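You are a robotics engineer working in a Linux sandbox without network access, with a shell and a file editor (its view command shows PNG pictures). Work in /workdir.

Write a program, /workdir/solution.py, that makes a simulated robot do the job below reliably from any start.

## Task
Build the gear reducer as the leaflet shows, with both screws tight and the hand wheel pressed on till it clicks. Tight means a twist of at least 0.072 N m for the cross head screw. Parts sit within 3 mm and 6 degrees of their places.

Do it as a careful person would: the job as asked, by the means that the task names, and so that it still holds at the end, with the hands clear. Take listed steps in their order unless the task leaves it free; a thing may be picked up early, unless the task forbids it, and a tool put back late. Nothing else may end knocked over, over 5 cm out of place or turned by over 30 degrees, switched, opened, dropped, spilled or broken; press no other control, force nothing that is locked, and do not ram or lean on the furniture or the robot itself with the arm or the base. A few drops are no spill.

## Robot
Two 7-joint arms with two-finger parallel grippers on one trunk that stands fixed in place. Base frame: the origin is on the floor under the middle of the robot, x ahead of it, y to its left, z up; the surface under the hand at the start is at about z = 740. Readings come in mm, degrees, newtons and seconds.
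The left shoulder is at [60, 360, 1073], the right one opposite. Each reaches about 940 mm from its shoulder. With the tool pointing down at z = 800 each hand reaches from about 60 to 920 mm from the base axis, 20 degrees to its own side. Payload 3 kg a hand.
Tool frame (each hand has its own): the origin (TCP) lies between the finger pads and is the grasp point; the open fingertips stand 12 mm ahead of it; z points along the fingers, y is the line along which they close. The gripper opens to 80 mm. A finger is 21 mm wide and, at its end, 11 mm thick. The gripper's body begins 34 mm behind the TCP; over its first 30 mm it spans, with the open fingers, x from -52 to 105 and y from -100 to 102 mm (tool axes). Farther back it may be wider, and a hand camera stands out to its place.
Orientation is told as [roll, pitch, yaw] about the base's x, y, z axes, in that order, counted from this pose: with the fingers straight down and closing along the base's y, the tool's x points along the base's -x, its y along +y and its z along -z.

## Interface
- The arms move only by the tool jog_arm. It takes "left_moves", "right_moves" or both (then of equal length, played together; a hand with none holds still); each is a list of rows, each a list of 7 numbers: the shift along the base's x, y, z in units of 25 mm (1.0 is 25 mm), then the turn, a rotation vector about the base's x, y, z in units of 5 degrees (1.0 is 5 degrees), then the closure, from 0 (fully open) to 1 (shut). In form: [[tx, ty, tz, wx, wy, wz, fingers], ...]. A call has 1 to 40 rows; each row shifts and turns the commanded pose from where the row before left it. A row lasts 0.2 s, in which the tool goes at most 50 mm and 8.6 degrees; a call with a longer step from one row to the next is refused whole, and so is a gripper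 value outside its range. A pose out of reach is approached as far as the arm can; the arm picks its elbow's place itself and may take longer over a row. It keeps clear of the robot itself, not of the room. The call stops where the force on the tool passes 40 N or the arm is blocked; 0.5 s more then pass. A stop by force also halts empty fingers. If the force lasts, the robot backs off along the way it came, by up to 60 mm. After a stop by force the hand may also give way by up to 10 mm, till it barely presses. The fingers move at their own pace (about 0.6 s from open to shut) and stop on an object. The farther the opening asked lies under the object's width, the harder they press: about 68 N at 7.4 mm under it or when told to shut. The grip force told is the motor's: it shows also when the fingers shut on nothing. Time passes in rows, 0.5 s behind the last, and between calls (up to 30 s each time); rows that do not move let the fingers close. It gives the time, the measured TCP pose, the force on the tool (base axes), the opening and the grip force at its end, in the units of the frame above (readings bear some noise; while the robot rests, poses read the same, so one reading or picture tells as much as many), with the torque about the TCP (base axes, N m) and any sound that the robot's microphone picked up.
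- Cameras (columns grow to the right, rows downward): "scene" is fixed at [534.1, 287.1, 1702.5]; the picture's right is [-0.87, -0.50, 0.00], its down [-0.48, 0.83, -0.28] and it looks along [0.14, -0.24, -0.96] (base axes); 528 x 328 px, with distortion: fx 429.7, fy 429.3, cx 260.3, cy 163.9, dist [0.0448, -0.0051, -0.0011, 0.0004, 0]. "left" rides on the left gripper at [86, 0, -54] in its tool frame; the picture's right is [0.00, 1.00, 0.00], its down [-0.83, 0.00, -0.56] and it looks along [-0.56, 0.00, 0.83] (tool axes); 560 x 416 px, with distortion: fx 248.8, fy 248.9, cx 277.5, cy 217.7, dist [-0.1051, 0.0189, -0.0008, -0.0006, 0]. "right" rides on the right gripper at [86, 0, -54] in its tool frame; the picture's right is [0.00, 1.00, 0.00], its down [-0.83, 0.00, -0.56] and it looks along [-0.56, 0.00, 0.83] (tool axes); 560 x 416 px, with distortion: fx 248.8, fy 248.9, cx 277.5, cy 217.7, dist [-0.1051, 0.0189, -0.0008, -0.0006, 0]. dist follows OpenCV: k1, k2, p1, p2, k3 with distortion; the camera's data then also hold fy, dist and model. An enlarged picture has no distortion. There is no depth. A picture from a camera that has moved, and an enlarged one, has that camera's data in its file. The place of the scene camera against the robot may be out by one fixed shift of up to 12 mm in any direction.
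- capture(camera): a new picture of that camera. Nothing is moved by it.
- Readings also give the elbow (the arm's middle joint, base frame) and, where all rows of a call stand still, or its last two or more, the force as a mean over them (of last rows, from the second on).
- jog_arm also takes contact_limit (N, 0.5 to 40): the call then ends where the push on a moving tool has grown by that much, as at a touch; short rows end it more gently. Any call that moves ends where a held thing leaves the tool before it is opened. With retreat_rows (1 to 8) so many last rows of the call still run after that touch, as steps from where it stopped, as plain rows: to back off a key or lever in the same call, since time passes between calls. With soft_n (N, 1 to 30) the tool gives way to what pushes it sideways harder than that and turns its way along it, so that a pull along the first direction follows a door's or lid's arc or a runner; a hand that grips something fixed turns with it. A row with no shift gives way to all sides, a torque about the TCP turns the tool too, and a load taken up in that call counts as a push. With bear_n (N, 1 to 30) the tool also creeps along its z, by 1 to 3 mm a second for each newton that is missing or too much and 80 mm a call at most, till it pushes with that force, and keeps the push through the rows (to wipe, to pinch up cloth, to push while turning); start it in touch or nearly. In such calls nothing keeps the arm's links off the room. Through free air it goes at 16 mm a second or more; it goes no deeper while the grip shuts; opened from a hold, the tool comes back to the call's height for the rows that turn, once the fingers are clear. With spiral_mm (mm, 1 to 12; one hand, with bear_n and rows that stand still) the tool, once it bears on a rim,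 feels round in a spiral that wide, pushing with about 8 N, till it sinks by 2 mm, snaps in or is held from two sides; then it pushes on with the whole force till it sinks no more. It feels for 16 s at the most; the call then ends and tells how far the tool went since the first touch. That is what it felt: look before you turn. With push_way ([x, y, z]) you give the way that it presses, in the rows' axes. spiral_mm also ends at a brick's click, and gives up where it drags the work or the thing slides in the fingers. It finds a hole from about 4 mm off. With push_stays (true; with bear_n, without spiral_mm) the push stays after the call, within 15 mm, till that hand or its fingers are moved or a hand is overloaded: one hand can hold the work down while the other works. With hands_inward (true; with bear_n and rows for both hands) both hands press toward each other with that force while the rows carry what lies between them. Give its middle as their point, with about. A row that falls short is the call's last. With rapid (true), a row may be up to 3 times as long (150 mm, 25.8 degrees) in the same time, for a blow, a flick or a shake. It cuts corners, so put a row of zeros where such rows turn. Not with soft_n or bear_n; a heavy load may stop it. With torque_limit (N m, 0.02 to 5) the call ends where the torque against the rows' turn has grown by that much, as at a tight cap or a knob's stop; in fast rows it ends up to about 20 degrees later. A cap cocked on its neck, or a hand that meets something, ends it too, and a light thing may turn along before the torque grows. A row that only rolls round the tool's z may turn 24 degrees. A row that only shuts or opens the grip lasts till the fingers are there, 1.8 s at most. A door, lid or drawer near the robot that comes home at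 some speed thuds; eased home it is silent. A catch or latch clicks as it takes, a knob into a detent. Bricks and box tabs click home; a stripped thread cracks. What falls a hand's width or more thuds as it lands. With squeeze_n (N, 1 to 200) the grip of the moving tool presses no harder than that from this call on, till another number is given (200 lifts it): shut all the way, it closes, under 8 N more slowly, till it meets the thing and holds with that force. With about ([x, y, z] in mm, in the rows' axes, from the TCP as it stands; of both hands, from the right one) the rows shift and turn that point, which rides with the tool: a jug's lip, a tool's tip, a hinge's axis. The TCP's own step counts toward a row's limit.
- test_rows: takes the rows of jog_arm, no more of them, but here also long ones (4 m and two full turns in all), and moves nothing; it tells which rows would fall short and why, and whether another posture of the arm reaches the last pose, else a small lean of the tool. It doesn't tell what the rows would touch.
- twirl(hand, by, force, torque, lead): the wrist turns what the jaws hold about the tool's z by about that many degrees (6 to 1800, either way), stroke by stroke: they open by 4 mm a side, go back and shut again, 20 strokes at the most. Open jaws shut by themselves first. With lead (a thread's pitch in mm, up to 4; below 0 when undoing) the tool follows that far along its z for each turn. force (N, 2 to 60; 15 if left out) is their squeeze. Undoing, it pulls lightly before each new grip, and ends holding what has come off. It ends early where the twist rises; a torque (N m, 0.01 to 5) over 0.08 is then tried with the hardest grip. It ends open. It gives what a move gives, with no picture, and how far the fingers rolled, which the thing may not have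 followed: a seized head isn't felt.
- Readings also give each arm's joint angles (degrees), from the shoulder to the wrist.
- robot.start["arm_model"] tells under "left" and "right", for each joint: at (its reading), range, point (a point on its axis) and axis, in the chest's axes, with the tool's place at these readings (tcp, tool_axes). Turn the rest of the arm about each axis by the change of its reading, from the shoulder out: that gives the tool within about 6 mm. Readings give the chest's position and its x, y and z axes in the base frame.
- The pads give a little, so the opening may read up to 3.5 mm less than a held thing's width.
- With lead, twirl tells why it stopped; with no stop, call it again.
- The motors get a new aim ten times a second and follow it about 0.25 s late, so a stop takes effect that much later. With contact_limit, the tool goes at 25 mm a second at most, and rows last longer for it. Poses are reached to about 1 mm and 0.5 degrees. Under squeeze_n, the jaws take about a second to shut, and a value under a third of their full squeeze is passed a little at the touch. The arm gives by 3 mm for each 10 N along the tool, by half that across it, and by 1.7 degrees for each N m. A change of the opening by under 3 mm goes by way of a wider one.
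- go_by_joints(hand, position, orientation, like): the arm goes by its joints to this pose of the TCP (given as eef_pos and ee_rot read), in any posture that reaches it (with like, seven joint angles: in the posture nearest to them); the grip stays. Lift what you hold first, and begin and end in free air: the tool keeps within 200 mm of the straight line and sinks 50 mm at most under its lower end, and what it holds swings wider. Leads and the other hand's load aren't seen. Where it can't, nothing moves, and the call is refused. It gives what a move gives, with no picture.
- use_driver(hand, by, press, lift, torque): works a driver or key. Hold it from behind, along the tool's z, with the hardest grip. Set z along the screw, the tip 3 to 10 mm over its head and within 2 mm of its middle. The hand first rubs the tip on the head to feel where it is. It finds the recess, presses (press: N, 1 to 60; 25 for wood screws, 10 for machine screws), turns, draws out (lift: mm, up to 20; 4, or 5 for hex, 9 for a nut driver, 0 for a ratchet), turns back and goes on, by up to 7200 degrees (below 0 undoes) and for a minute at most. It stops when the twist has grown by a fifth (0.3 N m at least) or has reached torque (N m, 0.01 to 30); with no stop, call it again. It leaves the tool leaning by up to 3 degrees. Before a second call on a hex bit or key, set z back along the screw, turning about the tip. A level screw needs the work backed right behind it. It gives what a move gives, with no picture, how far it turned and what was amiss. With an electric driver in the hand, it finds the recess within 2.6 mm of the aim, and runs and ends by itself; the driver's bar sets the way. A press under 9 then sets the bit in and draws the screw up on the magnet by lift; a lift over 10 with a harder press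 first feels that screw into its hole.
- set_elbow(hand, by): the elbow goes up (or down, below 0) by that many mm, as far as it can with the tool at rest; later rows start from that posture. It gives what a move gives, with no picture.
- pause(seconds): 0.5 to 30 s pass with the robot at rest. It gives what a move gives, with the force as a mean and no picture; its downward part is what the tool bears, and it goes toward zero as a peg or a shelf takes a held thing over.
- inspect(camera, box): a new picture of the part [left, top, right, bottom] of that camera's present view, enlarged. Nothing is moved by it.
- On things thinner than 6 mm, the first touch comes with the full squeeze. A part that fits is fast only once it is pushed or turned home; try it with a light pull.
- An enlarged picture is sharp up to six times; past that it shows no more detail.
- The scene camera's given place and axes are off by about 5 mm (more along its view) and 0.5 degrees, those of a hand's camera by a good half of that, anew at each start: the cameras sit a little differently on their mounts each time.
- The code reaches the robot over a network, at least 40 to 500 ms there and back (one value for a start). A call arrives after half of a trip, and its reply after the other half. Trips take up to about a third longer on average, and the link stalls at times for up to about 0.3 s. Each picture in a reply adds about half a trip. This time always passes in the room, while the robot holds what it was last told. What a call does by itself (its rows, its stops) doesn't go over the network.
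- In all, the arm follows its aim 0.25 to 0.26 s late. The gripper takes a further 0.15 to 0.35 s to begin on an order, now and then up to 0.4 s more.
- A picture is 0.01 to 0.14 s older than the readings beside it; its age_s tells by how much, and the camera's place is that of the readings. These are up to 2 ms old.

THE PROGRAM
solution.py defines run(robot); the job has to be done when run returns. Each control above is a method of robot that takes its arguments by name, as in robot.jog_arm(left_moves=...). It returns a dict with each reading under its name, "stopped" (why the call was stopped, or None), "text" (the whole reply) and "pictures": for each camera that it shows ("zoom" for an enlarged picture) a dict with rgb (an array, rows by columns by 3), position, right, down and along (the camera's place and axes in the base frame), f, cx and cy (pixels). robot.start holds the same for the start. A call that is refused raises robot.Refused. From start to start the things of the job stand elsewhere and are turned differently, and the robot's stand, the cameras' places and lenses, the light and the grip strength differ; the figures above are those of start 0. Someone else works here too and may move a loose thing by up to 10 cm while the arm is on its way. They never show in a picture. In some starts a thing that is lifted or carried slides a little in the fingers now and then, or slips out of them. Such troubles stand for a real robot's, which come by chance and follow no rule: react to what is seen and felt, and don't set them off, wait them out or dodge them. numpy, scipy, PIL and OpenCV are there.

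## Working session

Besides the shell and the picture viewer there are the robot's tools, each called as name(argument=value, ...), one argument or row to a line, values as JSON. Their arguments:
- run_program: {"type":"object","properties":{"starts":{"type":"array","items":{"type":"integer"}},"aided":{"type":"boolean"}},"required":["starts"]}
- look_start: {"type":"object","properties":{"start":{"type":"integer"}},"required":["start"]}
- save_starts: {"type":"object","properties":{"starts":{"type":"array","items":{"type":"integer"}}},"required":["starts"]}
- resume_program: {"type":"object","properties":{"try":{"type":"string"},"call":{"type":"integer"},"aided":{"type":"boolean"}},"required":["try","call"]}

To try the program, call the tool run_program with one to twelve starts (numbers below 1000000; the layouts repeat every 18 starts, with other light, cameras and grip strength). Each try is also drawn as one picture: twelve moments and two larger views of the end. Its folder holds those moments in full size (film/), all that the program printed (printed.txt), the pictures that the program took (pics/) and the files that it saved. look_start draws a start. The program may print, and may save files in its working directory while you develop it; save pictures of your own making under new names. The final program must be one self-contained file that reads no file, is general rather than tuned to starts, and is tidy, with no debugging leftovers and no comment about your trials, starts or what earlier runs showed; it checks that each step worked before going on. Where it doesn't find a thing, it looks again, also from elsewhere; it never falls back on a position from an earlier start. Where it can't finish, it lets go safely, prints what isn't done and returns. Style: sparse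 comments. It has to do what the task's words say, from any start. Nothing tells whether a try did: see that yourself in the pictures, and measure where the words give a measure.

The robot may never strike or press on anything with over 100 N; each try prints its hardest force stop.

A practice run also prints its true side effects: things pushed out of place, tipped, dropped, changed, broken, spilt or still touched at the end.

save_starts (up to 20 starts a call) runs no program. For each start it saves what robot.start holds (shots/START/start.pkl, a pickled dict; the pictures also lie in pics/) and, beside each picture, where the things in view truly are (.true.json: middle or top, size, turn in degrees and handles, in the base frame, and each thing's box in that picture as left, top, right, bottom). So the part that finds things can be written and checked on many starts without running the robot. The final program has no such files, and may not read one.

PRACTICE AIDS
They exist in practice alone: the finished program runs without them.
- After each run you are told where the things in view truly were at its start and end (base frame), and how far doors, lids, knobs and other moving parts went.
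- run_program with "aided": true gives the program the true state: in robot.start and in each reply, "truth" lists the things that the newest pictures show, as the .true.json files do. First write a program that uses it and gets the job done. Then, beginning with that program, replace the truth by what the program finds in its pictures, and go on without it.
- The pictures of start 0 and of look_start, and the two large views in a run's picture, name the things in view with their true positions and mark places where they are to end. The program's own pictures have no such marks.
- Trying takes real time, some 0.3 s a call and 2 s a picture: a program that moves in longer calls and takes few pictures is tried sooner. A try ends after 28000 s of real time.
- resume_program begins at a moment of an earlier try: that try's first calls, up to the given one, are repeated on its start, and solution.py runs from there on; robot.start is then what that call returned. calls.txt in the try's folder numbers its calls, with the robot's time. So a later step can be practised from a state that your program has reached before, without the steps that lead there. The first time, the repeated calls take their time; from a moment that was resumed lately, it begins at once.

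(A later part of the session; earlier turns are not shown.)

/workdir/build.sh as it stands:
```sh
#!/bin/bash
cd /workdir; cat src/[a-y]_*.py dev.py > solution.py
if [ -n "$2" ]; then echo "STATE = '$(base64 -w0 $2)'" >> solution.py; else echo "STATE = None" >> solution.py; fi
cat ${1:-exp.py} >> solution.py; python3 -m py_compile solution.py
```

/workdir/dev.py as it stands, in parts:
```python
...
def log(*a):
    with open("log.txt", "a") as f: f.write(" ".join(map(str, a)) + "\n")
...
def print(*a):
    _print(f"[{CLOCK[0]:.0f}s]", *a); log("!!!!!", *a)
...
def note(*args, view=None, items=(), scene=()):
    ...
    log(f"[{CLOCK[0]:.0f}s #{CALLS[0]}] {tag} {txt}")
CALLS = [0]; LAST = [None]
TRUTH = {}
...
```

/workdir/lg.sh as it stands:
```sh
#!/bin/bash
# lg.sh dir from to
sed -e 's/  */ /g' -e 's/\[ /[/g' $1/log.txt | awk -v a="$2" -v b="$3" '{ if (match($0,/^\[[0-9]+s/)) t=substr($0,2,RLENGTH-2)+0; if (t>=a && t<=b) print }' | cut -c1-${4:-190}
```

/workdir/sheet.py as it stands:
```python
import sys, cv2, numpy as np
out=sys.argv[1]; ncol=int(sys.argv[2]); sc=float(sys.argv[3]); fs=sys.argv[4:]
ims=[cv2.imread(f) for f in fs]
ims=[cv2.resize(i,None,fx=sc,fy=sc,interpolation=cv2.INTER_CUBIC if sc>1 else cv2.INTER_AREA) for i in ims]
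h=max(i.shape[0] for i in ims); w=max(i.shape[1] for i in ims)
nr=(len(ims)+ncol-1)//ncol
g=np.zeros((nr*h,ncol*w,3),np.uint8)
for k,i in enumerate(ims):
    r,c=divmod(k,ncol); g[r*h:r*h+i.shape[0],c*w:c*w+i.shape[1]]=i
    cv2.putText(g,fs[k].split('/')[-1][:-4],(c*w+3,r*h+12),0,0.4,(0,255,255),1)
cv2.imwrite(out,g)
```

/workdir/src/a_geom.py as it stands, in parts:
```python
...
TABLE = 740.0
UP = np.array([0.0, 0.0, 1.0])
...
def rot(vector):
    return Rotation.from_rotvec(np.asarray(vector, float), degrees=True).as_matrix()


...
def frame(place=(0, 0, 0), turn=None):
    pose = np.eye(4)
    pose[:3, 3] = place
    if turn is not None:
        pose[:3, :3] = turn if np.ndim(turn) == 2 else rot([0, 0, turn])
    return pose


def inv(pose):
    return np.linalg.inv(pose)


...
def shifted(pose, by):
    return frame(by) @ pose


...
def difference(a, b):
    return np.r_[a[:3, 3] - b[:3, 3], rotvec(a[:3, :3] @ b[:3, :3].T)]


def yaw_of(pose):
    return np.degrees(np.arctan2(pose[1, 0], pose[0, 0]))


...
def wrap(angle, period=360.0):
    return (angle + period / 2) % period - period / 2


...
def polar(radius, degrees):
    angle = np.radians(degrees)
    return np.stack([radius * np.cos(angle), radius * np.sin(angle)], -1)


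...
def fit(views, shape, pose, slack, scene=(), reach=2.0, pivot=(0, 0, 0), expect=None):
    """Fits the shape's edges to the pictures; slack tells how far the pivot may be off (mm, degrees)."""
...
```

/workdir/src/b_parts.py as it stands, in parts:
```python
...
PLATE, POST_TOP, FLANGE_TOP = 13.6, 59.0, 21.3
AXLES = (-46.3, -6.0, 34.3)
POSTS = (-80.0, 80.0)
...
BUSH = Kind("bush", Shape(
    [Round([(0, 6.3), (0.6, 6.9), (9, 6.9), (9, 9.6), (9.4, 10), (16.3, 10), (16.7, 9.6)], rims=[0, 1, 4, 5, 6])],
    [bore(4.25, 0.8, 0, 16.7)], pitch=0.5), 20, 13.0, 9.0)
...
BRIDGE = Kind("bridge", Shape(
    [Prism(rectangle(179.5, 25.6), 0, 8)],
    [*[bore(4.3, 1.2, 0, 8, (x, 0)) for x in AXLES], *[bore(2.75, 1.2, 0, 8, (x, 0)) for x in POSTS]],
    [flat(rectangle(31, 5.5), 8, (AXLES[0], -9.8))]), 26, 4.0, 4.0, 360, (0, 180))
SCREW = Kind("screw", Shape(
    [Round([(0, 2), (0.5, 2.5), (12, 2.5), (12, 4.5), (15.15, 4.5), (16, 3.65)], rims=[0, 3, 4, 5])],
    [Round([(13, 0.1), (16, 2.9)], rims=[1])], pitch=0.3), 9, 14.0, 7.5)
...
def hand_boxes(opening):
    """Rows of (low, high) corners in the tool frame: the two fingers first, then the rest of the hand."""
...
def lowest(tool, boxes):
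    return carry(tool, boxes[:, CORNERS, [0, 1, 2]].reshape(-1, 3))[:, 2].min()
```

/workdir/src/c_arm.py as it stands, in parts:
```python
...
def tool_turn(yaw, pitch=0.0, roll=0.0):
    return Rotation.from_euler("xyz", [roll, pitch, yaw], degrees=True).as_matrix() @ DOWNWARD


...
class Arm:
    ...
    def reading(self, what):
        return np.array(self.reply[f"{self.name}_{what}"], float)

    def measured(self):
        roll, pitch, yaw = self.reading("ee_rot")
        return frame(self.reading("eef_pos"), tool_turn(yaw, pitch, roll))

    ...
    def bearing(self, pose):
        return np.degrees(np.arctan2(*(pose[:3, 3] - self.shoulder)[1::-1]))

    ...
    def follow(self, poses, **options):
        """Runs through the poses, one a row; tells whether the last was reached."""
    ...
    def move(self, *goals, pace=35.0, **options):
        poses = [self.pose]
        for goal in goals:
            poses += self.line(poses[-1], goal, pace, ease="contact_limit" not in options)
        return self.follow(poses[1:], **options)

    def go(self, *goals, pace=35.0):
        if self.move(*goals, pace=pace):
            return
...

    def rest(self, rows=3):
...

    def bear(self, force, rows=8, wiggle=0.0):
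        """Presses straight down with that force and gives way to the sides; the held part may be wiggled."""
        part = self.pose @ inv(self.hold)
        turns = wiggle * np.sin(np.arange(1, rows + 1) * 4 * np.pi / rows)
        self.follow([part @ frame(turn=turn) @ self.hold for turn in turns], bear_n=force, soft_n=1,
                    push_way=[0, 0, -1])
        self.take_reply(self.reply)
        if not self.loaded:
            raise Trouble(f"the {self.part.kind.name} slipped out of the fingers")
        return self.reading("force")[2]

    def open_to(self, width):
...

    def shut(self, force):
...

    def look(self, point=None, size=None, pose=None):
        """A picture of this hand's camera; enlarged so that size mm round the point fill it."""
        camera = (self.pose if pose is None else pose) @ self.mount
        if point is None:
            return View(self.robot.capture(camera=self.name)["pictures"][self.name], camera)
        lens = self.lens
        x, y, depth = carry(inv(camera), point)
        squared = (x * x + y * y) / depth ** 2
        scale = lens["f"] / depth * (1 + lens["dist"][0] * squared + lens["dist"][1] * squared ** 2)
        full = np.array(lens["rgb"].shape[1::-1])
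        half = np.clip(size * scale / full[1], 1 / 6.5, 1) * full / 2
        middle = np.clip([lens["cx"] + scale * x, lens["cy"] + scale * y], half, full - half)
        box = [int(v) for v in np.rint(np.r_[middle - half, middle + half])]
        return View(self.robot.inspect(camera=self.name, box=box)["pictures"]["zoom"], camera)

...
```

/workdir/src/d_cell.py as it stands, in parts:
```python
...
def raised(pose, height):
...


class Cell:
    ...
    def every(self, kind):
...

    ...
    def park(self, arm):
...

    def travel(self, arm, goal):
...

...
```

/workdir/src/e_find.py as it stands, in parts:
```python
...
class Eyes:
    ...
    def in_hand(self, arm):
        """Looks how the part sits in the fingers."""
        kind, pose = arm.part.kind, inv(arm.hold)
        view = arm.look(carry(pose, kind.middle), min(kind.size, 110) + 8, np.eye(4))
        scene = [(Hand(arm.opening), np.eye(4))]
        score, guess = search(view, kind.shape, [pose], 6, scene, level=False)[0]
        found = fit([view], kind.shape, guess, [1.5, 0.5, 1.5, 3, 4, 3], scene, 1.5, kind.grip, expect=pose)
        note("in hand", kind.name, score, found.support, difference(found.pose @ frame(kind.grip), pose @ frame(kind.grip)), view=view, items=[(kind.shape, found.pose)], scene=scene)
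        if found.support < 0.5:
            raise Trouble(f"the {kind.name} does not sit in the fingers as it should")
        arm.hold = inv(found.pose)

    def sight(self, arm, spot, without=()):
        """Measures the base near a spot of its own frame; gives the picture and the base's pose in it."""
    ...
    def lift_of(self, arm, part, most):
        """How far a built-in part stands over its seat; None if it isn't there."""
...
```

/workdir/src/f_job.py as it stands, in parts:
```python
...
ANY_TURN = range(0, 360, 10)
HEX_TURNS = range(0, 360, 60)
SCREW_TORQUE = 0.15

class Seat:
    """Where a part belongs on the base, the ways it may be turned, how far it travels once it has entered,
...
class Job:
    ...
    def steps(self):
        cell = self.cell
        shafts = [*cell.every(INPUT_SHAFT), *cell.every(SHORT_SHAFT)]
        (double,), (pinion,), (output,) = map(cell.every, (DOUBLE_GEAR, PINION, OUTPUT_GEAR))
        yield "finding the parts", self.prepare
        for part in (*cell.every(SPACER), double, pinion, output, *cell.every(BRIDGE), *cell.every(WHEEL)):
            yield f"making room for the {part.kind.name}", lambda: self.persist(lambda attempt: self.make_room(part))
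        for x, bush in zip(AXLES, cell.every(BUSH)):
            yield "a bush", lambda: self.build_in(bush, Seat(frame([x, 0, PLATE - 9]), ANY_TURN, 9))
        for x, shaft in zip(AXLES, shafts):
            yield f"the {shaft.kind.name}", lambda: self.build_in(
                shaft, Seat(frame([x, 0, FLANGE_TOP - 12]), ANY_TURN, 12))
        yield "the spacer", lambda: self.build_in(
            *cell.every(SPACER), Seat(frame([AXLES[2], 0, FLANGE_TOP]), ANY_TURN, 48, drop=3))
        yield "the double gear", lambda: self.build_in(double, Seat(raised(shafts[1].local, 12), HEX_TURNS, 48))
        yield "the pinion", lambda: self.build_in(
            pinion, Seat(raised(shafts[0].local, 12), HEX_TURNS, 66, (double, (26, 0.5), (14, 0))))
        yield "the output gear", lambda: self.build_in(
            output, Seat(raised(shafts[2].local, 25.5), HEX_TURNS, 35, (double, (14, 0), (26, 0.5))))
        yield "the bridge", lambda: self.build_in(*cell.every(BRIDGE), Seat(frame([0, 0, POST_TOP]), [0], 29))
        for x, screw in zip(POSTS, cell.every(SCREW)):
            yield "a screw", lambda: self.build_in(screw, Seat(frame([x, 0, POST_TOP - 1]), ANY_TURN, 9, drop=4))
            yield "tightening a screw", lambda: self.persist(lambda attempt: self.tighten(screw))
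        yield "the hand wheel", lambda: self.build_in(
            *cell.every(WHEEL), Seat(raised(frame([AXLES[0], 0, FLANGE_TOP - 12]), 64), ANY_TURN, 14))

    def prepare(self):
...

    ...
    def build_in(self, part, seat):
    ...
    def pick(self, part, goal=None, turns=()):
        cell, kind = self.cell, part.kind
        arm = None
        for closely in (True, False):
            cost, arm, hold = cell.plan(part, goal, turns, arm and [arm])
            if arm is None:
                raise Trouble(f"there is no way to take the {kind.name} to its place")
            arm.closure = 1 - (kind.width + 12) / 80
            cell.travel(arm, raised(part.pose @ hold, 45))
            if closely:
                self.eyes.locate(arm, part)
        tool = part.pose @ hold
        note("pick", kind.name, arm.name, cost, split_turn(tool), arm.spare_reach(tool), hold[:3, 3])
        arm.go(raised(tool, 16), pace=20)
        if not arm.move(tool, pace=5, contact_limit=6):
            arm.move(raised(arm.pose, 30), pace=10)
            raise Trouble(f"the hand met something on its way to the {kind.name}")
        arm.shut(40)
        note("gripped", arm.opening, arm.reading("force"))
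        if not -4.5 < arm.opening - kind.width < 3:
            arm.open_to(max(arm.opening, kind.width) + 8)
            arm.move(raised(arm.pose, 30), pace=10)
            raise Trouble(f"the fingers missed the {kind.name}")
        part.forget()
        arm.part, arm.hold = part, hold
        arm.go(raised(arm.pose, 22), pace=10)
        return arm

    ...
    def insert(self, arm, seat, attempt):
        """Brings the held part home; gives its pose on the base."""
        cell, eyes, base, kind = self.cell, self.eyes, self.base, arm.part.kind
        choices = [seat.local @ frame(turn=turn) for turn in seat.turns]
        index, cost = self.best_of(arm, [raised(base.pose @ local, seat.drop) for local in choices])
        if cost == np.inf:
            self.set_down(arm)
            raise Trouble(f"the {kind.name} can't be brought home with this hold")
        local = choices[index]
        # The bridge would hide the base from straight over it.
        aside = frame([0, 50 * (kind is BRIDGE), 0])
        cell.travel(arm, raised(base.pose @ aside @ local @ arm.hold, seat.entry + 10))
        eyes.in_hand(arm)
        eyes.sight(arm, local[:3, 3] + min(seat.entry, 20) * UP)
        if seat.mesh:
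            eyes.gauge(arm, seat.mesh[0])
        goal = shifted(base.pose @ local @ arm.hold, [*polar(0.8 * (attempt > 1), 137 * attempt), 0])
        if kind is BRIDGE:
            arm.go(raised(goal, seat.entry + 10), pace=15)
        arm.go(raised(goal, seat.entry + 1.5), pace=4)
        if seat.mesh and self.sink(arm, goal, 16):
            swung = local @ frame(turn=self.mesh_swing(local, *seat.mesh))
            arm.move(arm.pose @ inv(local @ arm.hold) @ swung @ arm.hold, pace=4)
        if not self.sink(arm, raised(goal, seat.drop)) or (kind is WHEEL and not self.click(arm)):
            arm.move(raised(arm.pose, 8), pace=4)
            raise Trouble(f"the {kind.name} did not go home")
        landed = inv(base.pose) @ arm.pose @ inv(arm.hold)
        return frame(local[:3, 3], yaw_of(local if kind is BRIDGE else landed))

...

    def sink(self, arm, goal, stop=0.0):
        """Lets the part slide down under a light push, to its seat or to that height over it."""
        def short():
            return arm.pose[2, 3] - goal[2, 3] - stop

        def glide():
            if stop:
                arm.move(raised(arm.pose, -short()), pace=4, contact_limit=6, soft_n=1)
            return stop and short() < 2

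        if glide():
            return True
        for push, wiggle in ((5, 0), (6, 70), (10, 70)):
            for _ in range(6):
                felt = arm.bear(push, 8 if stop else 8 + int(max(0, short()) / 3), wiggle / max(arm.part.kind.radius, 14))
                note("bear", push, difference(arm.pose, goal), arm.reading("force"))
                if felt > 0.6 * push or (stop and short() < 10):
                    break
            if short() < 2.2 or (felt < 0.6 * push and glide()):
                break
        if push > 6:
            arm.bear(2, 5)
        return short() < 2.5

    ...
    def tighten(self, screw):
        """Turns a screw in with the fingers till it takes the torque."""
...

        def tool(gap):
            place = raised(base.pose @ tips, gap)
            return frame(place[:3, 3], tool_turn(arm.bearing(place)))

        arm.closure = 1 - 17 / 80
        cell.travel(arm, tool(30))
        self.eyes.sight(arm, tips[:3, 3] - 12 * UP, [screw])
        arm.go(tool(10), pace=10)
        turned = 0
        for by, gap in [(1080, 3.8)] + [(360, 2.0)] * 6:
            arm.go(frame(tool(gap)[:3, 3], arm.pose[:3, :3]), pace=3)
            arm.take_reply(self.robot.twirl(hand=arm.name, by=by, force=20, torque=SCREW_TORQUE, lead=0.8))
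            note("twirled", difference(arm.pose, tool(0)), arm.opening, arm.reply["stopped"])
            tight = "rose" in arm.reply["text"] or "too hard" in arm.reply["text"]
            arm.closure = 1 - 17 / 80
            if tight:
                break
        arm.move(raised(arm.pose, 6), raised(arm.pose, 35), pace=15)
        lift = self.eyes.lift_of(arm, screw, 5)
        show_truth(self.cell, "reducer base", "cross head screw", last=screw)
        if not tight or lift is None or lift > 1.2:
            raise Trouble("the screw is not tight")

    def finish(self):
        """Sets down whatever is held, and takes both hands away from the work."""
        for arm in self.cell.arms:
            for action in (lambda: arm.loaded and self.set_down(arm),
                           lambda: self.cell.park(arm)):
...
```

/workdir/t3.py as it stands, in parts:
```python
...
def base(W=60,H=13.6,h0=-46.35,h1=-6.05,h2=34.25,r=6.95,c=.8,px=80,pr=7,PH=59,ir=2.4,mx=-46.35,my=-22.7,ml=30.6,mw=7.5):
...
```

```bash
cd /workdir && python3 - <<'E'
p='src/c_arm.py'; s=open(p).read()
s=s.replace('''    def bear(self, force, rows=8, wiggle=0.0):''','''    def bear(self, force, rows=8, wiggle=0.0, spiral=0):''')
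s=s.replace('''        self.follow([part @ frame(turn=turn) @ self.hold for turn in turns], bear_n=force, soft_n=1,
                    push_way=[0, 0, -1])''','''        self.follow([part @ frame(turn=turn) @ self.hold for turn in turns], bear_n=force, push_way=[0, 0, -1],
                    **{"spiral_mm": spiral} if spiral else {"soft_n": 1})''')
s=s.replace('''    def look(self, point''','''    def roll(self, angle, step, **options):
        count = int(np.ceil(abs(angle) / step))
        return self.follow([self.pose @ frame(turn=angle * (k + 1) / count) for k in range(count)], **options)

    def look(self, point''')
open(p,'w').write(s)

p='src/e_find.py'; s=open(p).read()
s=s.replace('''        found = fit([view], kind.shape, guess, [1.5, 0.5, 1.5, 3, 4, 3], scene, 1.5, kind.grip, expect=pose)''',
'''        found = max((fit([view], kind.shape, start, [1.5, 0.5, 1.5, 3, 4, 3], scene, 1.5, kind.grip, expect=pose)
                     for start in (pose, guess)), key=lambda found: found.support)''')
open(p,'w').write(s)

p='src/f_job.py'; s=open(p).read()
s=s.replace("arm.shut(40)","arm.shut(200)")
s=s.replace('''            yield "tightening a screw", lambda''','''        for screw in cell.every(SCREW):
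            yield "tightening a screw", lambda''')
a=s.index('        def tool(gap):'); b=s.index('        lift = self.eyes.lift_of(arm, screw, 5)')
s=s[:a]+'''        def tool(gap):
            place = raised(base.pose @ tips, gap)
            return frame(place[:3, 3], tool_turn(arm.bearing(place) - 45 * arm.side + STROKE / 2))

        arm.closure = 1 - 15 / 80
        cell.travel(arm, tool(30))
        self.eyes.sight(arm, tips[:3, 3] - 12 * UP, [screw])
        arm.go(tool(8), pace=10)
        arm.move(tool(1.2), pace=2, contact_limit=4)
        tight = 0
        for stroke in range(12):
            arm.shut(30)
            start, before, opening = arm.pose, arm.reading("torque")[2], arm.opening
            arm.move(raised(arm.pose, -0.5))
            arm.roll(STROKE, 4 if tight else 12, torque_limit=SCREW_TORQUE)
            stopped = arm.reply["stopped"]
            note("stroke", opening, difference(arm.pose, start), difference(arm.measured(), tool(0))[:3], before, arm.reading("torque"), arm.reading("force"))
            arm.rest(5)
            note("   rest", arm.reading("torque"), arm.reading("force"))
            arm.open_to(15)
            tight += bool(stopped)
            if tight == 2:
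                break
            arm.roll(-wrap(yaw_of(inv(tool(0)) @ arm.pose) - STROKE / 2) - STROKE / 2, 22)
            arm.move(tool(1.2), pace=2)
        arm.move(raised(arm.pose, 6), raised(arm.pose, 35), pace=15)
'''+s[b:]
s=s.replace("SCREW_TORQUE = 0.15","SCREW_TORQUE = 0.13\nSTROKE = 240")
s=s.replace('''        if not self.sink(arm, raised(goal, seat.drop)) or''','''        if not self.sink(arm, raised(goal, seat.drop), rim=seat.entry - seat.drop) or''')
s=s.replace("def sink(self, arm, goal, stop=0.0):","def sink(self, arm, goal, stop=0.0, rim=np.inf):")
s=s.replace('''            if short() < 2.2 or (felt''','''            if push == 5 and short() > rim - 3:
                arm.bear(8, spiral=3)
                note("spiral", difference(arm.pose, goal), arm.reading("force"))
                continue
            if short() < 2.2 or (felt''')
s=s.replace("goal = shifted(base.pose @ local @ arm.hold, [*polar(0.8 * (attempt > 1), 137 * attempt), 0])","goal = shifted(base.pose @ local @ arm.hold, [*polar(0.8 * (attempt > 1) + BIAS[0], 137 * attempt), 0])")
open(p,'w').write(s)
s=open('dev.py').read()
s=s.replace("CALLS = [0];","BIAS = [0]; CALLS = [0];")
open('dev.py','w').write(s)
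E
cat > exp2.py <<'E'
def _run(robot):
    job = Job(robot); cell = job.cell
    job.prepare()
    arm = cell.arms[0]
    cell.park(cell.arms[1])
    for pitch, roll, opening in [(0,0,20),(12,0,20),(-12,0,20),(24,0,20),(-24,0,20),(-30,0,20),(-36,0,20),(-42,0,20),(36,0,20),(45,0,20),(50,0,20),(56,0,20),(0,10,30),(0,-20,30),(0,26,30)]:
        turn = rot([0,0,-90]) @ rot([roll,0,0]) @ tool_turn(0, pitch)
        low = lowest(frame([0,0,0], turn), hand_boxes(opening))
        p = frame([640, 500, TABLE - low], turn)
        arm.closure = 1 - opening / 80
        try:
            if not pitch and not roll: cell.travel(arm, raised(p, 25))
            else: arm.go(raised(arm.pose, 25), raised(p, 25), pace=15)
            arm.go(raised(p, 6), pace=6); f0 = arm.rest(5); t0 = arm.reading("torque")
            out = []
            for h in np.arange(5, -22, -1.0):
                arm.follow([raised(p, h)] * 5); f = arm.reading("force") - f0
                if f[2] > 1.2: out.append((float(h), round(float(f[2]), 1)))
                if f[2] > 6: break
            log("TOUCH", pitch, roll, f"model {-low:.1f}", out, "T(tool)", turn.T @ (arm.reading("torque") - t0), "F(tool)", turn.T @ f, "z", arm.measured()[2, 3] - TABLE)
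        except Trouble as t: log("TOUCH", pitch, roll, t)
    arm.go(raised(arm.pose, 60))
    try:
        for x, bush in zip(AXLES[:2], cell.every(BUSH)):
            BIAS[0] = 2.5 if x < -20 else -2.5
            job.build_in(bush, Seat(frame([x, 0, PLATE - 9]), ANY_TURN, 9))
        BIAS[0] = 0
        job.build_in(*cell.every(BRIDGE), Seat(frame([0, 0, POST_TOP]), [0], 9))
        for x, screw in zip(POSTS, cell.every(SCREW)):
            job.build_in(screw, Seat(frame([x, 0, POST_TOP - 1]), ANY_TURN, 9, drop=2))
            BIAS[0] = 2.2
        for screw in cell.every(SCREW):
            job.tighten(screw)
    except Trouble as t: print(t)
E
./build.sh exp2.py
```

```text
(no output)
```

run_program(
  starts=[0,5,6],
  aided=true,
)

```text
start 0: the program ran to its end; ended at 941 s after 434 calls; force stops 0; side effects: none; picture: runs/028_start0/film.png
truly, at the start (base frame, mm): reducer base middle [664.0, 53.0, 769.0], turned -68.0 degrees; flanged bush middle [776.0, 175.0, 748.0], turned -91.0 degrees; input shaft middle [786.0, 423.0, 783.0], turned -89.0 degrees; flanged bush middle [699.0, 258.0, 748.0], turned -72.0 degrees; short shaft middle [787.0, 380.0, 774.0], turned -89.0 degrees; flanged bush middle [722.0, 354.0, 748.0], turned -96.0 degrees; short shaft middle [788.0, 337.0, 774.0], turned -89.0 degrees; pinion gear middle [630.0, 214.0, 757.0], turned -68.0 degrees; double gear middle [627.0, 293.0, 757.0], turned -77.0 degrees; gear spacer middle [631.0, -163.0, 747.0], turned -53.0 degrees; output gear middle [597.0, -226.0, 751.0], turned -82.0 degrees; bearing bridge middle [799.0, -17.0, 758.0], turned -67.0 degrees; hand wheel middle [732.0, -154.0, 749.0], turned -80.0 degrees; bridge rest middle [799.0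, -17.0, 747.0], turned -67.0 degrees; cross screwdriver middle [786.0, -331.0, 755.0], turned -20.0 degrees
truly, at the end (base frame, mm): reducer base middle [661.0, 53.0, 769.0], turned -67.0 degrees; flanged bush middle [643.0, 95.0, 754.0], turned -97.0 degrees; input shaft middle [786.0, 423.0, 783.0], turned -89.0 degrees; flanged bush middle [658.0, 58.0, 754.0], turned 21.0 degrees; short shaft middle [787.0, 380.0, 774.0], turned -89.0 degrees; flanged bush middle [722.0, 354.0, 748.0], turned -96.0 degrees; short shaft middle [788.0, 337.0, 774.0], turned -89.0 degrees; pinion gear middle [630.0, 214.0, 757.0], turned -68.0 degrees; double gear middle [627.0, 293.0, 757.0], turned -77.0 degrees; gear spacer middle [631.0, -163.0, 747.0], turned -53.0 degrees; output gear middle [597.0, -226.0, 751.0], turned -82.0 degrees; bearing bridge middle [642.0, 50.0, 784.0], turned -80.0 degrees; cross head screw middle [629.0, 126.0, 806.0], turned -120.0 degrees; cross head screw middle [790.0, 251.0, 757.0], turned -89.0 degrees; hand wheel middle [732.0, -154.0, 749.0], turned -80.0 degrees; bridge rest middle [797.0, -17.0, 747.0], turned -68.0 degrees
[481s] Trying again: there is no room to set the bridge down.
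[535s] Trying again: the base is not where it was.
[601s] Trying again: the base is nowhere to be seen.
[658s] Trying again: the base is nowhere to be seen.
[713s] Trying again: the base is nowhere to be seen.
[770s] Trying again: the base is nowhere to be seen.
[825s] Trying again: the base is nowhere to be seen.
[884s] Trying again: the base is nowhere to be seen.
[941s] the base is nowhere to be seen

start 5: the program ran to its end; ended at 714 s after 374 calls; force stops 0; side effects: none; picture: runs/028_start5/film.png
truly, at the start (base frame, mm): reducer base middle [658.0, 81.0, 769.0], turned -61.0 degrees; flanged bush middle [686.0, 245.0, 748.0], turned -112.0 degrees; input shaft middle [845.0, 404.0, 783.0], turned -94.0 degrees; flanged bush middle [758.0, 241.0, 748.0], turned -75.0 degrees; short shaft middle [842.0, 361.0, 774.0], turned -94.0 degrees; flanged bush middle [721.0, 341.0, 748.0], turned -80.0 degrees; short shaft middle [839.0, 318.0, 774.0], turned -94.0 degrees; pinion gear middle [580.0, 215.0, 757.0], turned -67.0 degrees; double gear middle [628.0, 315.0, 757.0], turned -78.0 degrees; gear spacer middle [679.0, -83.0, 747.0], turned -99.0 degrees; output gear middle [669.0, -207.0, 751.0], turned -89.0 degrees; bearing bridge middle [805.0, 81.0, 758.0], turned -98.0 degrees; cross head screw middle [836.0, 275.0, 757.0], turned -94.0 degrees; cross head screw middle [833.0, 232.0, 757.0], turned -94.0 degrees; hand wheel middle [733.0, -139.0, 749.0], turned -127.0 degrees; cross screwdriver middle [683.0, -337.0, 755.0], turned -29.0 degrees
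truly, at the end (base frame, mm): reducer base middle [659.0, 78.0, 769.0], turned -61.0 degrees; flanged bush middle [636.0, 119.0, 754.0], turned -114.0 degrees; input shaft middle [845.0, 404.0, 783.0], turned -94.0 degrees; flanged bush middle [656.0, 83.0, 754.0], turned -87.0 degrees; short shaft middle [842.0, 361.0, 774.0], turned -94.0 degrees; flanged bush middle [721.0, 341.0, 748.0], turned -80.0 degrees; short shaft middle [839.0, 318.0, 774.0], turned -94.0 degrees; pinion gear middle [631.0, 226.0, 758.0], turned -74.0 degrees; double gear middle [667.0, 311.0, 758.0], turned -78.0 degrees; gear spacer middle [679.0, -83.0, 747.0], turned -99.0 degrees; output gear middle [669.0, -207.0, 751.0], turned -89.0 degrees; bearing bridge middle [600.0, 243.0, 752.0], turned 104.0 degrees; cross head screw middle [612.0, 168.0, 765.0], turned -99.0 degrees; cross head screw middle [579.0, 320.0, 748.0], turned 90.0 degrees; hand wheel middle [733.0, -139.0, 749.0], turned -127.0 degrees; bridge rest middle [805.0, 81.0, 747.0], turned -98.0 degrees
[714s] the screw is not tight

start 6: the program ran to its end; ended at 869 s after 427 calls; force stops 0; side effects: none; picture: runs/028_start6/film.png
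truly, at the start (base frame, mm): reducer base middle [644.0, 17.0, 769.0], turned -96.0 degrees; flanged bush middle [668.0, 169.0, 748.0], turned -85.0 degrees; input shaft middle [894.0, 383.0, 783.0], turned -113.0 degrees; flanged bush middle [760.0, 220.0, 748.0], turned -118.0 degrees; short shaft middle [877.0, 343.0, 774.0], turned -113.0 degrees; flanged bush middle [696.0, 245.0, 748.0], turned -104.0 degrees; short shaft middle [860.0, 304.0, 774.0], turned -113.0 degrees; pinion gear middle [586.0, 194.0, 757.0], turned -81.0 degrees; double gear middle [651.0, 312.0, 757.0], turned -99.0 degrees; gear spacer middle [582.0, -147.0, 747.0], turned -81.0 degrees; output gear middle [665.0, -251.0, 751.0], turned -107.0 degrees; bearing bridge middle [778.0, -12.0, 758.0], turned -123.0 degrees; cross head screw middle [844.0, 264.0, 757.0], turned -113.0 degrees; cross head screw middle [827.0, 224.0, 757.0], turned -113.0 degrees; hand wheel middle [733.0, -132.0, 749.0], turned -74.0 degrees; cross screwdriver middle [823.0, -224.0, 755.0], turned -7.0 degrees
truly, at the end (base frame, mm): reducer base middle [640.0, 18.0, 769.0], turned -95.0 degrees; flanged bush middle [644.0, 64.0, 754.0], turned 25.0 degrees; input shaft middle [894.0, 383.0, 783.0], turned -113.0 degrees; flanged bush middle [641.0, 24.0, 754.0], turned -147.0 degrees; short shaft middle [877.0, 343.0, 774.0], turned -113.0 degrees; flanged bush middle [696.0, 245.0, 748.0], turned -104.0 degrees; short shaft middle [861.0, 304.0, 774.0], turned -113.0 degrees; pinion gear middle [586.0, 194.0, 757.0], turned -81.0 degrees; double gear middle [651.0, 312.0, 757.0], turned -99.0 degrees; gear spacer middle [582.0, -147.0, 747.0], turned -81.0 degrees; output gear middle [665.0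, -251.0, 751.0], turned -107.0 degrees; bearing bridge middle [640.0, 18.0, 803.0], turned -95.0 degrees; cross head screw middle [647.0, 98.0, 803.0], turned -166.0 degrees; cross head screw middle [633.0, -62.0, 803.0], turned -167.0 degrees; hand wheel middle [733.0, -132.0, 749.0], turned -74.0 degrees; bridge rest middle [779.0, -13.0, 747.0], turned -123.0 degrees
[389s] Trying again: the base is not where it was.
[422s] Trying again: the bush can't be brought home with this hold.
[440s] Trying again: the base is not where it was.
```

```bash
cd /workdir; grep -h TOUCH runs/028_start0/log.txt | sed -e 's/  */ /g' | cut -c1-170; echo; grep -h TOUCH runs/028_start6/log.txt | sed -e 's/  */ /g' | cut -d']' -f1; for s in 0 5 6; do echo "== $s"; grep -h "spiral\|bear\|!!!\|lift\|truth cross\|truth bear" runs/028_start$s/log.txt | sed -e 's/  */ /g' | cut -c1-200 | grep -v nowhere | head -32; done
```

```text
TOUCH 0 0 model 12.0 [(-1.0, 1.6), (-2.0, 2.0), (-3.0, 4.7), (-4.0, 5.8), (-5.0, 8.6)] T(tool) [ 0.14 -0.02 0.01] F(tool) [-0.9 -1.8 -8.6] z 11.700000000000045
TOUCH 12 0 model 13.1 [(0.0, 2.0), (-1.0, 5.2), (-2.0, 4.7), (-3.0, 6.8)] T(tool) [ 0.11 -0.02 0.04] F(tool) [ 1.12 -2.5 -6.71] z 14.200000000000045
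TOUCH -12 0 model 13.1 [(1.0, 2.2), (0.0, 2.7), (-1.0, 4.6), (-2.0, 7.4)] T(tool) [-0.02 0.07 0.06] F(tool) [-1.34 -2.1 -7.28] z 14.700000000000045
TOUCH 24 0 model 13.6 [(1.0, 2.3), (0.0, 4.2), (-1.0, 7.4)] T(tool) [-0.01 0. 0.05] F(tool) [ 4.65 -2.4 -6.03] z 15.399999999999977
TOUCH -24 0 model 13.6 [(5.0, 1.4), (4.0, 2.0), (3.0, 1.6), (2.0, 1.4), (1.0, 4.0), (0.0, 5.9), (-1.0, 9.3)] T(tool) [ 0.07 0.03 -0.15] F(tool) [-5.52 -2.2 -7.72] z 15.29
TOUCH -30 0 model 13.6 [(1.0, 2.5), (0.0, 5.0), (-1.0, 8.2)] T(tool) [ 0.08 0.02 -0.09] F(tool) [-4.1 -1.6 -7.1] z 14.700000000000045
TOUCH -36 0 model 20.8 [(-5.0, 2.3), (-6.0, 4.9), (-7.0, 6.0), (-8.0, 8.0)] T(tool) [-0.04 0.21 -0.03] F(tool) [-6.89 -3.3 -4.89] z 15.799999999999955
TOUCH -42 0 model 33.0 [(-7.0, 3.3), (-8.0, 4.3), (-9.0, 5.0), (-10.0, 6.0), (-11.0, 7.7)] T(tool) [ 0.03 0.75 -0.08] F(tool) [-7.16 1. -3.92] z 23.600000000000023
TOUCH 36 0 model 13.5 [(3.0, 1.4), (2.0, 3.2), (1.0, 6.3)] T(tool) [0.07 0.02 0.09] F(tool) [ 5.4 -2.3 -3.86] z 16.200000000000045
TOUCH 45 0 model 13.4 [(2.0, 1.7), (1.0, 5.6), (0.0, 8.4)] T(tool) [0.01 0.04 0.01] F(tool) [ 6.79 -1.4 -5.09] z 15.700000000000045
TOUCH 50 0 model 13.7 [(1.0, 3.7), (0.0, 5.2), (-1.0, 8.2)] T(tool) [0.04 0. 0.07] F(tool) [ 7.25 -2.7 -4.12] z 15.399999999999977
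TOUCH 56 0 model 20.7 [(-4.0, 2.2), (-5.0, 4.5), (-6.0, 5.4), (-7.0, 9.5)] T(tool) [ 0.01 -0.55 0.15] F(tool) [ 7.6 -1.6 -5.73] z 15.799999999999955
TOUCH 0 10 model 16.9 [(-2.0, 3.4), (-3.0, 5.4), (-4.0, 6.3)] T(tool) [0.19 0.03 0.01] F(tool) [ 1.5 -1.27 -6.62] z 16.5
TOUCH 0 -20 model 21.4 [(-2.0, 1.3), (-3.0, 5.0), (-4.0, 7.0)] T(tool) [-0.07 -0.02 0.03] F(tool) [-0.4 -3.99 -6. ] z 20.0
TOUCH 0 26 model 23.7 [(3.0, 1.3), (-2.0, 1.5), (-3.0, 5.0), (-4.0, 7.0)] T(tool) [ 0.17 -0.02 -0.07] F(tool) [-1.2 2.53 -6.55] z 22.600000000000023

TOUCH 0 0 model 12.0 [(0.0, 1.4), (-1.0, 2.6), (-2.0, 4.5), (-3.0, 7.0)
TOUCH 12 0 model 13.1 [(-1.0, 4.4), (-2.0, 6.3)
TOUCH -12 0 model 13.1 [(1.0, 2.0), (0.0, 3.2), (-1.0, 4.9), (-2.0, 7.1)
TOUCH 24 0 model 13.6 [(2.0, 1.3), (1.0, 3.5), (0.0, 6.9)
TOUCH -24 0 model 13.6 [(1.0, 2.4), (0.0, 5.0), (-1.0, 7.3)
TOUCH -30 0 model 13.6 [(2.0, 2.7), (1.0, 5.6), (0.0, 4.8), (-1.0, 7.2)
TOUCH -36 0 model 20.8 [(-5.0, 1.5), (-6.0, 2.5), (-7.0, 6.3)
TOUCH -42 0 model 33.0 [(-6.0, 1.5), (-7.0, 4.2), (-8.0, 4.5), (-9.0, 6.1)
TOUCH 36 0 model 13.5 [(4.0, 1.6), (3.0, 1.3), (2.0, 3.0), (1.0, 6.5)
TOUCH 45 0 model 13.4 [(2.0, 3.2), (1.0, 7.2)
TOUCH 50 0 model 13.7 [(4.0, 1.4), (2.0, 2.2), (1.0, 2.6), (0.0, 6.4)
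TOUCH 56 0 model 20.7 [(-3.0, 3.0), (-4.0, 6.6)
TOUCH 0 10 model 16.9 [(-1.0, 2.0), (-2.0, 3.5), (-3.0, 6.6)
TOUCH 0 -20 model 21.4 [(-1.0, 1.6), (-2.0, 2.7), (-3.0, 5.4), (-4.0, 7.5)
TOUCH 0 26 model 23.7 [(1.0, 1.3), (-1.0, 2.4), (-2.0, 3.1), (-3.0, 5.0), (-4.0, 8.6)
== 0
[412s #222] bear 5 [ 0.55 -0.07 9.96 -0.08 -0.38 0.12] [-2. 0.5 6. ]
 <jog_arm #223> the left tool went since the first touch: [-3.1, 1.0, -8.5] | stopped in row 8 (left hand): it sank and bears again, or is held from two sides; the commanded pose is now the measured o
[417s #223] spiral [-3.05 1.13 2.06 -0.17 0.32 0.09] [-0.4 -0.6 2.2]
[419s #224] bear 6 [-2.85 1.03 2.06 -0.16 0.18 0.08] [-0.8 0.2 5.1]
[423s #227] n017 lift bush 0.73 0.78 0.00 [-0.12 0.29 0.33 -0.31 -0.07 0.09]
[449s #239] bear 5 [ 2.27 1.13 8.44 -0.19 -0.04 0.17] [-1. -0.8 6.2]
 <jog_arm #240> the left tool went since the first touch: [0.2, 0.4, -8.9] | stopped in row 8 (left hand): it sank and bears again, or is held from two sides; the commanded pose is now the measured on
[452s #240] spiral [ 0.17 0.33 0.34 0.16 -0.58 0.28] [1.4 0.2 0.8]
[454s #241] bear 6 [ 3.17 1.23 0.44 -0.15 -0.9 0.18] [-1.1 0.8 6.9]
[458s #244] n022 lift bush 0.67 0.90 0.00 [ 0.03 -0.02 0.13 0.43 0.24 -0.18]
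!!!!! Trying again: there is no room to set the bridge down.
[493s #259] bear 5 [ 0.25 -0.58 0.83 0.06 -0.11 0.23] [1.2 0. 4.7]
[497s #262] n028 lift bridge 0.66 0.92 0.00 [ 0.3 -0.57 0.7 -0.01 -0.12 0.01]
 truth bearing bridge [662.0, 53.0, 803.0] foot/top [799.0, 807.0] yaw -67.0 tilt 0
[531s #275] bear 5 [-0.68 -0.42 -2.59 -0.16 -0.04 0.14] [-0.6 -0.3 4.5]
!!!!! Trying again: the base is not where it was.
== 5
[387s #216] bear 5 [-0.82 1.04 8.6 -0.2 0.15 0.17] [0. 0.4 5.4]
 <jog_arm #217> the left tool went since the first touch: [-2.0, 1.6, -9.0] | stopped in row 8 (left hand): it sank and bears again, or is held from two sides; the commanded pose is now the measured o
[392s #217] spiral [-1.92 0.84 0.4 0.72 -0.26 2.29] [-1. -0.2 1.4]
[394s #218] bear 6 [-2.22 0.94 0.4 0.76 -0.39 2.07] [-0.3 -0.4 5.5]
[398s #221] n015 lift bush 0.73 0.92 0.00 [-0.08 0.16 1. 0.15 -0.29 0.04]
[424s #233] bear 5 [ 1.8 -0.4 -1.3 -0.08 0.21 0.01] [-0.6 0. 4.6]
[428s #236] n020 lift bush 0.67 0.91 0.00 [-0.22 0.07 0.32 0.04 -0.03 -0.02]
[452s #249] bear 5 [ 1.08 -0.56 -1.1 0.06 -0.1 -0.05] [-0.8 -0.2 5.9]
[456s #252] n025 lift bridge 0.59 0.93 0.00 [-0.93 -0.49 0.87 0.49 -0.28 0.45]
 truth bearing bridge [658.0, 80.0, 803.0] foot/top [799.0, 807.0] yaw -61.0 tilt 0
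[484s #264] bear 5 [-1.8 0.81 -3.5 0.08 0.32 -0.29] [-1.5 0.4 5. ]
[488s #267] n030 lift screw 0.29 0.45 1.50 [-0.2 -0.04 1.24 0.35 -0.94 -0.05]
 truth cross head screw [612.0, 150.0, 807.0] foot/top [798.0, 816.0] yaw -109.0 tilt 8
[513s #279] bear 5 [ 0.22 -0.06 7.15 0.14 -0.2 0.19] [ 1.4 -1.1 5.6]
 <jog_arm #280> the left tool went since the first touch: [-2.9, -0.7, -7.4] | stopped in row 8 (left hand): it sank and bears again, or is held from two sides; the commanded pose is now the measured 
[517s #280] spiral [-1.98 -0.56 -1.15 -0.34 0.22 0.09] [-0.2 -0.3 0.7]
[519s #281] bear 6 [-2.28 -0.76 -1.15 -0.4 0.01 -0.21] [-1.2 0.6 8.3]
[523s #284] n035 lift screw 0.39 0.82 1.50 [ 0.32 -0.03 0.63 0.63 0.47 -0.25]
 truth cross head screw [693.0, 13.0, 807.0] foot/top [799.0, 815.0] yaw -110.0 tilt 0
[714s #374] n038 lift screw 0.00 0.06 4.50 [ 0.1 -0.07 6.15 0.02 0.1 0.07]
!!!!! the screw is not tight
== 6
!!!!! Trying again: the base is not where it was.
!!!!! Trying again: the bush can't be brought home with this hold.
!!!!! Trying again: the base is not where it was.
[472s #237] bear 5 [-0.19 0.19 11.14 0.28 -0.16 -0.05] [-0.5 -0.6 5.1]
 <jog_arm #238> the left tool went since the first touch: [-3.6, -0.5, -8.8] | stopped in row 8 (left hand): it sank and bears again, or is held from two sides; the commanded pose is now the measured 
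[476s #238] spiral [-2.79 -0.91 1.34 -0.44 -0.13 0.03] [-0.6 0.5 0.6]
[478s #239] bear 6 [-2.79 -1.01 1.24 -0.36 -0.19 -0.08] [ 0.1 -0.2 5.7]
[483s #242] n023 lift bush 0.65 0.84 0.00 [-0.11 0.24 0.51 -0.05 0.12 -0.04]
[506s #254] bear 5 [ 2.25 0.43 3.49 -0.19 -0.03 0.15] [3.4 0.1 0.2]
[509s #255] bear 5 [ 2.55 -0.07 -1.31 0.17 0.32 0.15] [-0.1 -0.1 4.4]
[512s #258] n028 lift bush 0.68 0.86 0.00 [-0.01 0.08 0.11 0.05 -0.13 -0.04]
[545s #272] bear 5 [-1.4 0.65 0.39 -0.15 0.23 0.11] [-0.8 -0.4 3.1]
[548s #275] n033 lift bridge 0.55 0.89 0.00 [-1.3 -0.56 -0.02 -0.05 -0.72 0.22]
 truth bearing bridge [641.0, 18.0, 803.0] foot/top [799.0, 807.0] yaw -95.0 tilt 0
[583s #288] bear 5 [ 1.28 0.53 -1.44 0.24 -0.1 -0.18] [-0.2 1.3 5.1]
[587s #291] n038 lift screw 0.58 0.85 1.50 [ 0.1 -0.09 0.3 0.04 0.82 -0.05]
 truth cross head screw [649.0, 98.0, 806.0] foot/top [798.0, 814.0] yaw -136.0 tilt 0
[615s #303] bear 5 [-0.56 -0.1 -2.72 0.29 -0.21 -0.15] [ 1.2 -0.9 2.1]
[617s #304] bear 5 [-0.56 -0.1 -2.72 -0.01 -0.28 -0.14] [0.2 0.3 5. ]
[621s #307] n043 lift screw 0.57 0.81 1.50 [ 0.1 0.12 0.29 -0.36 0.92 -0.05]
 truth cross head screw [633.0, -62.0, 806.0] foot/top [798.0, 814.0] yaw -136.0 tilt 0
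[742s #367] n046 lift screw 0.59 0.86 0.00 [ 0.05 0.04 -0.2 -0.33 0.74 -0.14]
 truth cross head screw [650.0, 97.0, 803.0] foot/top [795.0, 811.0] yaw -167.0 tilt 0
[869s #427] n049 lift screw 0.59 0.82 0.00 [ 0.07 0.01 -0.51 0.04 0.64 0.05]
 truth cross head screw [633.0, -62.0, 803.0] foot/top [795.0, 811.0] yaw -167.0 tilt 0
```

```bash
cd /workdir && for s in 5 6; do echo "== $s"; grep -h "stroke\| rest \|stopped\|heard" runs/028_start$s/log.txt | sed -e 's/  */ /g; s/the commanded.*//' | cut -c1-170 | sed -n '/stroke/,$p' | head -24; done; ./lg.sh runs/028_start0 520 540 200;  ./lg.sh runs/028_start6 370 470 120 | grep -v "blob\|truth"
```

```text
== 5
[542s #291] stroke 7.20 [ 0. 0. -0.5 0.05 0.07 120. ] [-0.16 -0.42 1.43] 0.00 [-0.04 0. 0.01] [0.6 0.3 6.2]
[543s #292] rest [-0.05 -0.03 -0.04] [0. 1.1 6.7]
[557s #298] stroke 7.50 [ 0. 0. -0.5 0. 0. 120. ] [-0.26 4.38 3.13] 0.00 [ 0.07 -0.02 0.09] [-0.4 8.1 9. ]
[559s #299] rest [0.12 0.02 0.09] [-0.4 8.3 9.7]
[573s #305] stroke 0.10 [ -0.48 -0.71 -0.48 0.04 -0.01 119.87] [-1.86 -3.62 0.33] -0.02 [ 0. -0.04 0. ] [-0.5 -0.1 0.4]
[575s #306] rest [0. 0.01 0.01] [ 0. -0.6 0.7]
[588s #312] stroke 0.00 [ -0.23 -0.05 -0.66 0.04 0.02 119.88] [-1.36 -0.32 -0.27] 0.02 [-0.03 0. 0.02] [0.5 0.4 0.7]
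[590s #313] rest [-0.01 0.01 0.01] [-0.2 -0.4 -0.1]
[603s #319] stroke 0.00 [ 0.04 -0.11 -0.66 0.01 -0.01 119.93] [ 0.34 -0.92 -0.57] 0.03 [ 0. 0. -0.02] [-0.4 -0.2 -0.5]
[604s #320] rest [-0.01 0.01 -0.03] [-0.3 0.5 -0.6]
[618s #326] stroke 0.10 [ -0.06 -0.11 -0.57 0.01 -0.01 119.93] [-0.46 -0.92 0.13] -0.01 [ 0.02 -0.01 -0.03] [-0.1 -0.3 -1. ]
[619s #327] rest [ 0.02 -0.03 0.04] [ 0.3 0.3 -0.4]
[632s #333] stroke 0.00 [ 0.18 -0.14 -0.51 -0.02 0.01 119.93] [ 1.44 -1.12 0.63] 0.03 [-0.01 -0.02 0.01] [ 0.9 -0.4 0. ]
[634s #334] rest [ 0.04 0.02 -0.02] [-0.3 -0.1 -0.7]
[647s #340] stroke 0.30 [ 0.24 -0.19 -0.55 -0.04 0.02 119.93] [ 1.94 -1.52 0.33] 0.00 [-0.01 0.06 0.01] [1. 1. 0.7]
[648s #341] rest [ 0. -0.01 -0.02] [-1. 0.4 0. ]
[662s #347] stroke 0.10 [ -0.03 -0.05 -0.56 -0.02 0.01 119.94] [-0.26 -0.42 0.23] 0.03 [ 0. 0. -0.02] [-0.7 0.1 0.1]
[663s #348] rest [ 0.02 0.01 -0.03] [-0.3 -0.4 0.3]
[676s #354] stroke 0.00 [ 0.04 -0.14 -0.57 -0.03 0.02 119.95] [ 0.34 -1.12 0.13] 0.01 [0.04 0. 0. ] [ 0.4 -0.3 0. ]
[678s #355] rest [-0.01 -0.01 0.03] [ 0.1 -0.4 0. ]
[691s #361] stroke 0.00 [ 0.1 0.05 -0.62 0.03 0.01 119.94] [ 0.84 0.38 -0.27] -0.03 [0.01 0.04 0.05] [-0.6 0.2 -0.1]
[692s #362] rest [-0.01 -0.01 0.02] [0. 0.2 0.2]
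[705s #368] stroke 0.00 [ 0. -0.06 -0.56 -0.02 -0.03 119.91] [ 0.04 -0.52 0.23] 0.00 [0.02 0. 0.01] [ 0.5 -0.4 0.4]
[707s #369] rest [ 0.02 -0.02 0.01] [1.1 0. 0.4]
== 6
[638s #314] stroke 7.90 [ 0. 0. -0.5 0.11 0.07 120. ] [0.19 1.86 0.82] 0.00 [ 0. -0.01 -0.03] [ 0.6 2.1 -0.1]
[640s #315] rest [0.01 0. 0.02] [0.6 3.3 0.1]
[654s #321] stroke 7.60 [ 0. 0. -0.5 0. 0. 120. ] [-1.01 -0.64 -0.08] 0.00 [ 0.05 0.04 -0.03] [-0.3 -2.9 -0.4]
[655s #322] rest [-0.02 -0.02 0.04] [-2.1 -3. -0.1]
[669s #328] stroke 7.40 [ -0.11 0.16 -0.52 0.02 -0.02 119.98] [-0.91 1.26 0.52] -0.01 [0.07 0.02 0. ] [-0.3 -0.2 0.4]
[670s #329] rest [-0.02 0.01 -0.01] [-0.1 0.8 0.7]
[684s #335] stroke 7.70 [ 0. 0. -0.5 0. 0. 120. ] [-0.91 0.06 0.92] -0.02 [ 0.1 -0.04 0.04] [-0.9 -1.9 0.4]
[686s #336] rest [ 0.06 -0.03 0.01] [-1.3 -2.3 0.3]
[699s #342] stroke 7.50 [ 0.1 0.07 -0.57 -0.01 0.01 119.94] [0.79 0.56 0.12] 0.03 [-0.04 -0.07 0. ] [ 0.2 0.9 -0.2]
[701s #343] rest [ 0.04 -0.04 0. ] [ 0.7 2.6 -0.1]
[714s #349] stroke 6.80 [ -0.06 0.06 -0.41 -0.03 -0.01 119.98] [-0.51 0.46 1.42] 0.02 [ 0.06 0. -0.03] [-0.6 -0.9 0.7]
[716s #350] rest [ 0. -0.01 -0.03] [-0.3 -1.6 -0.1]
 <jog_arm #356> stopped in row 4 (left hand): the torque grew by the amount asked; 
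[727s #356] stroke 7.40 [ -0.21 -0.34 -0.68 0.23 0.02 -39.08] [-0.21 -0.34 0.52] 0.02 [ 0.02 -0.06 -0.04] [-0.6 1.1 0.5]
[728s #357] rest [-0.02 0. 0. ] [-0.1 -0.1 -0.3]
 <jog_arm #363> stopped in row 6 (left hand): the torque grew by the amount asked; 
[737s #363] stroke 6.50 [ -0.41 -0.94 -1.78 -0.07 -0.07 -16.48] [-0.41 -0.94 -0.58] -0.04 [0. 0. 0.05] [ 0.2 -0.2 -1. ]
[739s #364] rest [ 0.02 -0.07 0.05] [-0.4 0.1 -0.4]
[761s #374] stroke 7.90 [ 0. 0. -0.5 0.03 -0.03 120. ] [0.14 1.1 0.55] -0.02 [ 0.03 -0.04 0.02] [ 1.4 2.2 -0.5]
[763s #375] rest [ 0.02 -0.01 -0.02] [0.7 1.3 0.3]
[776s #381] stroke 7.70 [ 0. 0. -0.5 0. 0. 120. ] [-0.26 -0.6 0.35] 0.02 [ 0.06 0. -0.01] [-0.4 -4.6 0.3]
[778s #382] rest [-0.02 0.01 0.03] [-0.6 -3. 0.2]
[792s #388] stroke 7.40 [ -0.06 -0.04 -0.39 -0.02 0.01 119.97] [-0.46 -0.3 1.55] 0.00 [0.04 0. 0.03] [0.5 0.6 0.2]
[793s #389] rest [-0.01 -0.01 -0.03] [ 0.2 -0.1 -0.2]
[524s #272] n030 in hand screw 0.31 0.93 [0.62 0.08 -1.14 0.15 -0.64 0. ]
[524s #273] n031 base 0.62 0.76 [0.74 -1.23 -0.39 -0.22 -0.4 -0.42]
[531s #275] bear 5 [-0.68 -0.42 -2.59 -0.16 -0.04 0.14] [-0.6 -0.3 4.5]
[535s #278] n032 base 0.16 0.25 [0.1 -0.87 0.38 -0.06 -0.31 0.56]
!!!!! Trying again: the base is not where it was.
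!!!!! Trying again: the base is nowhere to be seen.
!!!!! Trying again: the base is nowhere to be seen.
!!!!! Trying again: the base is nowhere to be seen.
!!!!! Trying again: the base is nowhere to be seen.
!!!!! Trying again: the base is nowhere to be seen.
!!!!! Trying again: the base is nowhere to be seen.
!!!!! the base is nowhere to be seen
[376s #197] n011 locate bush 0.67 0.98 [-1.73 0.5 0.07 0.25 -0.25 0.2 ]
[378s #198] pick bush left 12.66 (np.float64(-139.8566969180394), array([5.41, -6.37, 0. ])) 174.09 [-0.96 -0.81 21.91]
[384s #201] gripped 18.40 [0.4 -0.1 0.7]
[389s #204] n012 in hand bush 0.60 0.96 [-0.04 0.04 -1.66 0.19 0.06 0.03]
[389s #205] n013 base 0.31 0.37 [-1.51 2.79 -2.62 0.3 -0.63 -0.48]
!!!!! Trying again: the base is not where it was.
[403s #210] n014 identify base 0.63 0.88 [641.73 18.38 741.36] -95.98
[403s #211] n015 in hand bush 0.55 0.92 [-0.14 0.03 0.12 -0.03 0.02 -0. ]
[403s #211] set down 0.00 1.35 [660. 460. 740.]
!!!!! Trying again: the bush can't be brought home with this hold.
[425s #218] n016 locate bush 0.64 0.93 [-0.2 -0.69 0.55 0. 0.22 -0.18]
[428s #219] pick bush left 12.15 (np.float64(-0.19844985587683503), array([0.03, 8.22, -0. ])) 159.01 [-0.96 -0.81 21.91
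[433s #222] gripped 18.10 [0.5 0. -0.2]
[440s #225] n017 in hand bush 0.51 0.95 [1. 0. -0.34 0.19 0.09 0.03]
[440s #226] n018 base 0.41 0.39 [-0.72 2.88 -2.11 0.32 -0.14 -0.31]
!!!!! Trying again: the base is not where it was.
[453s #231] n019 identify base 0.65 0.87 [643.39 18.41 739.46] -95.88
[466s #234] n020 in hand bush 0.50 0.95 [0.1 -0. -0.06 -0.11 0.04 -0.01]
[466s #235] n021 base 0.58 0.78 [0.32 -1.55 -0.06 -0.45 -0.1 -0.33]
```

```bash
cd /workdir && python3 sheet.py /tmp/s.png 3 1 runs/028_start6/n013.jpg runs/028_start6/n018.jpg runs/028_start6/n021.jpg
```

```text
(no output)
```

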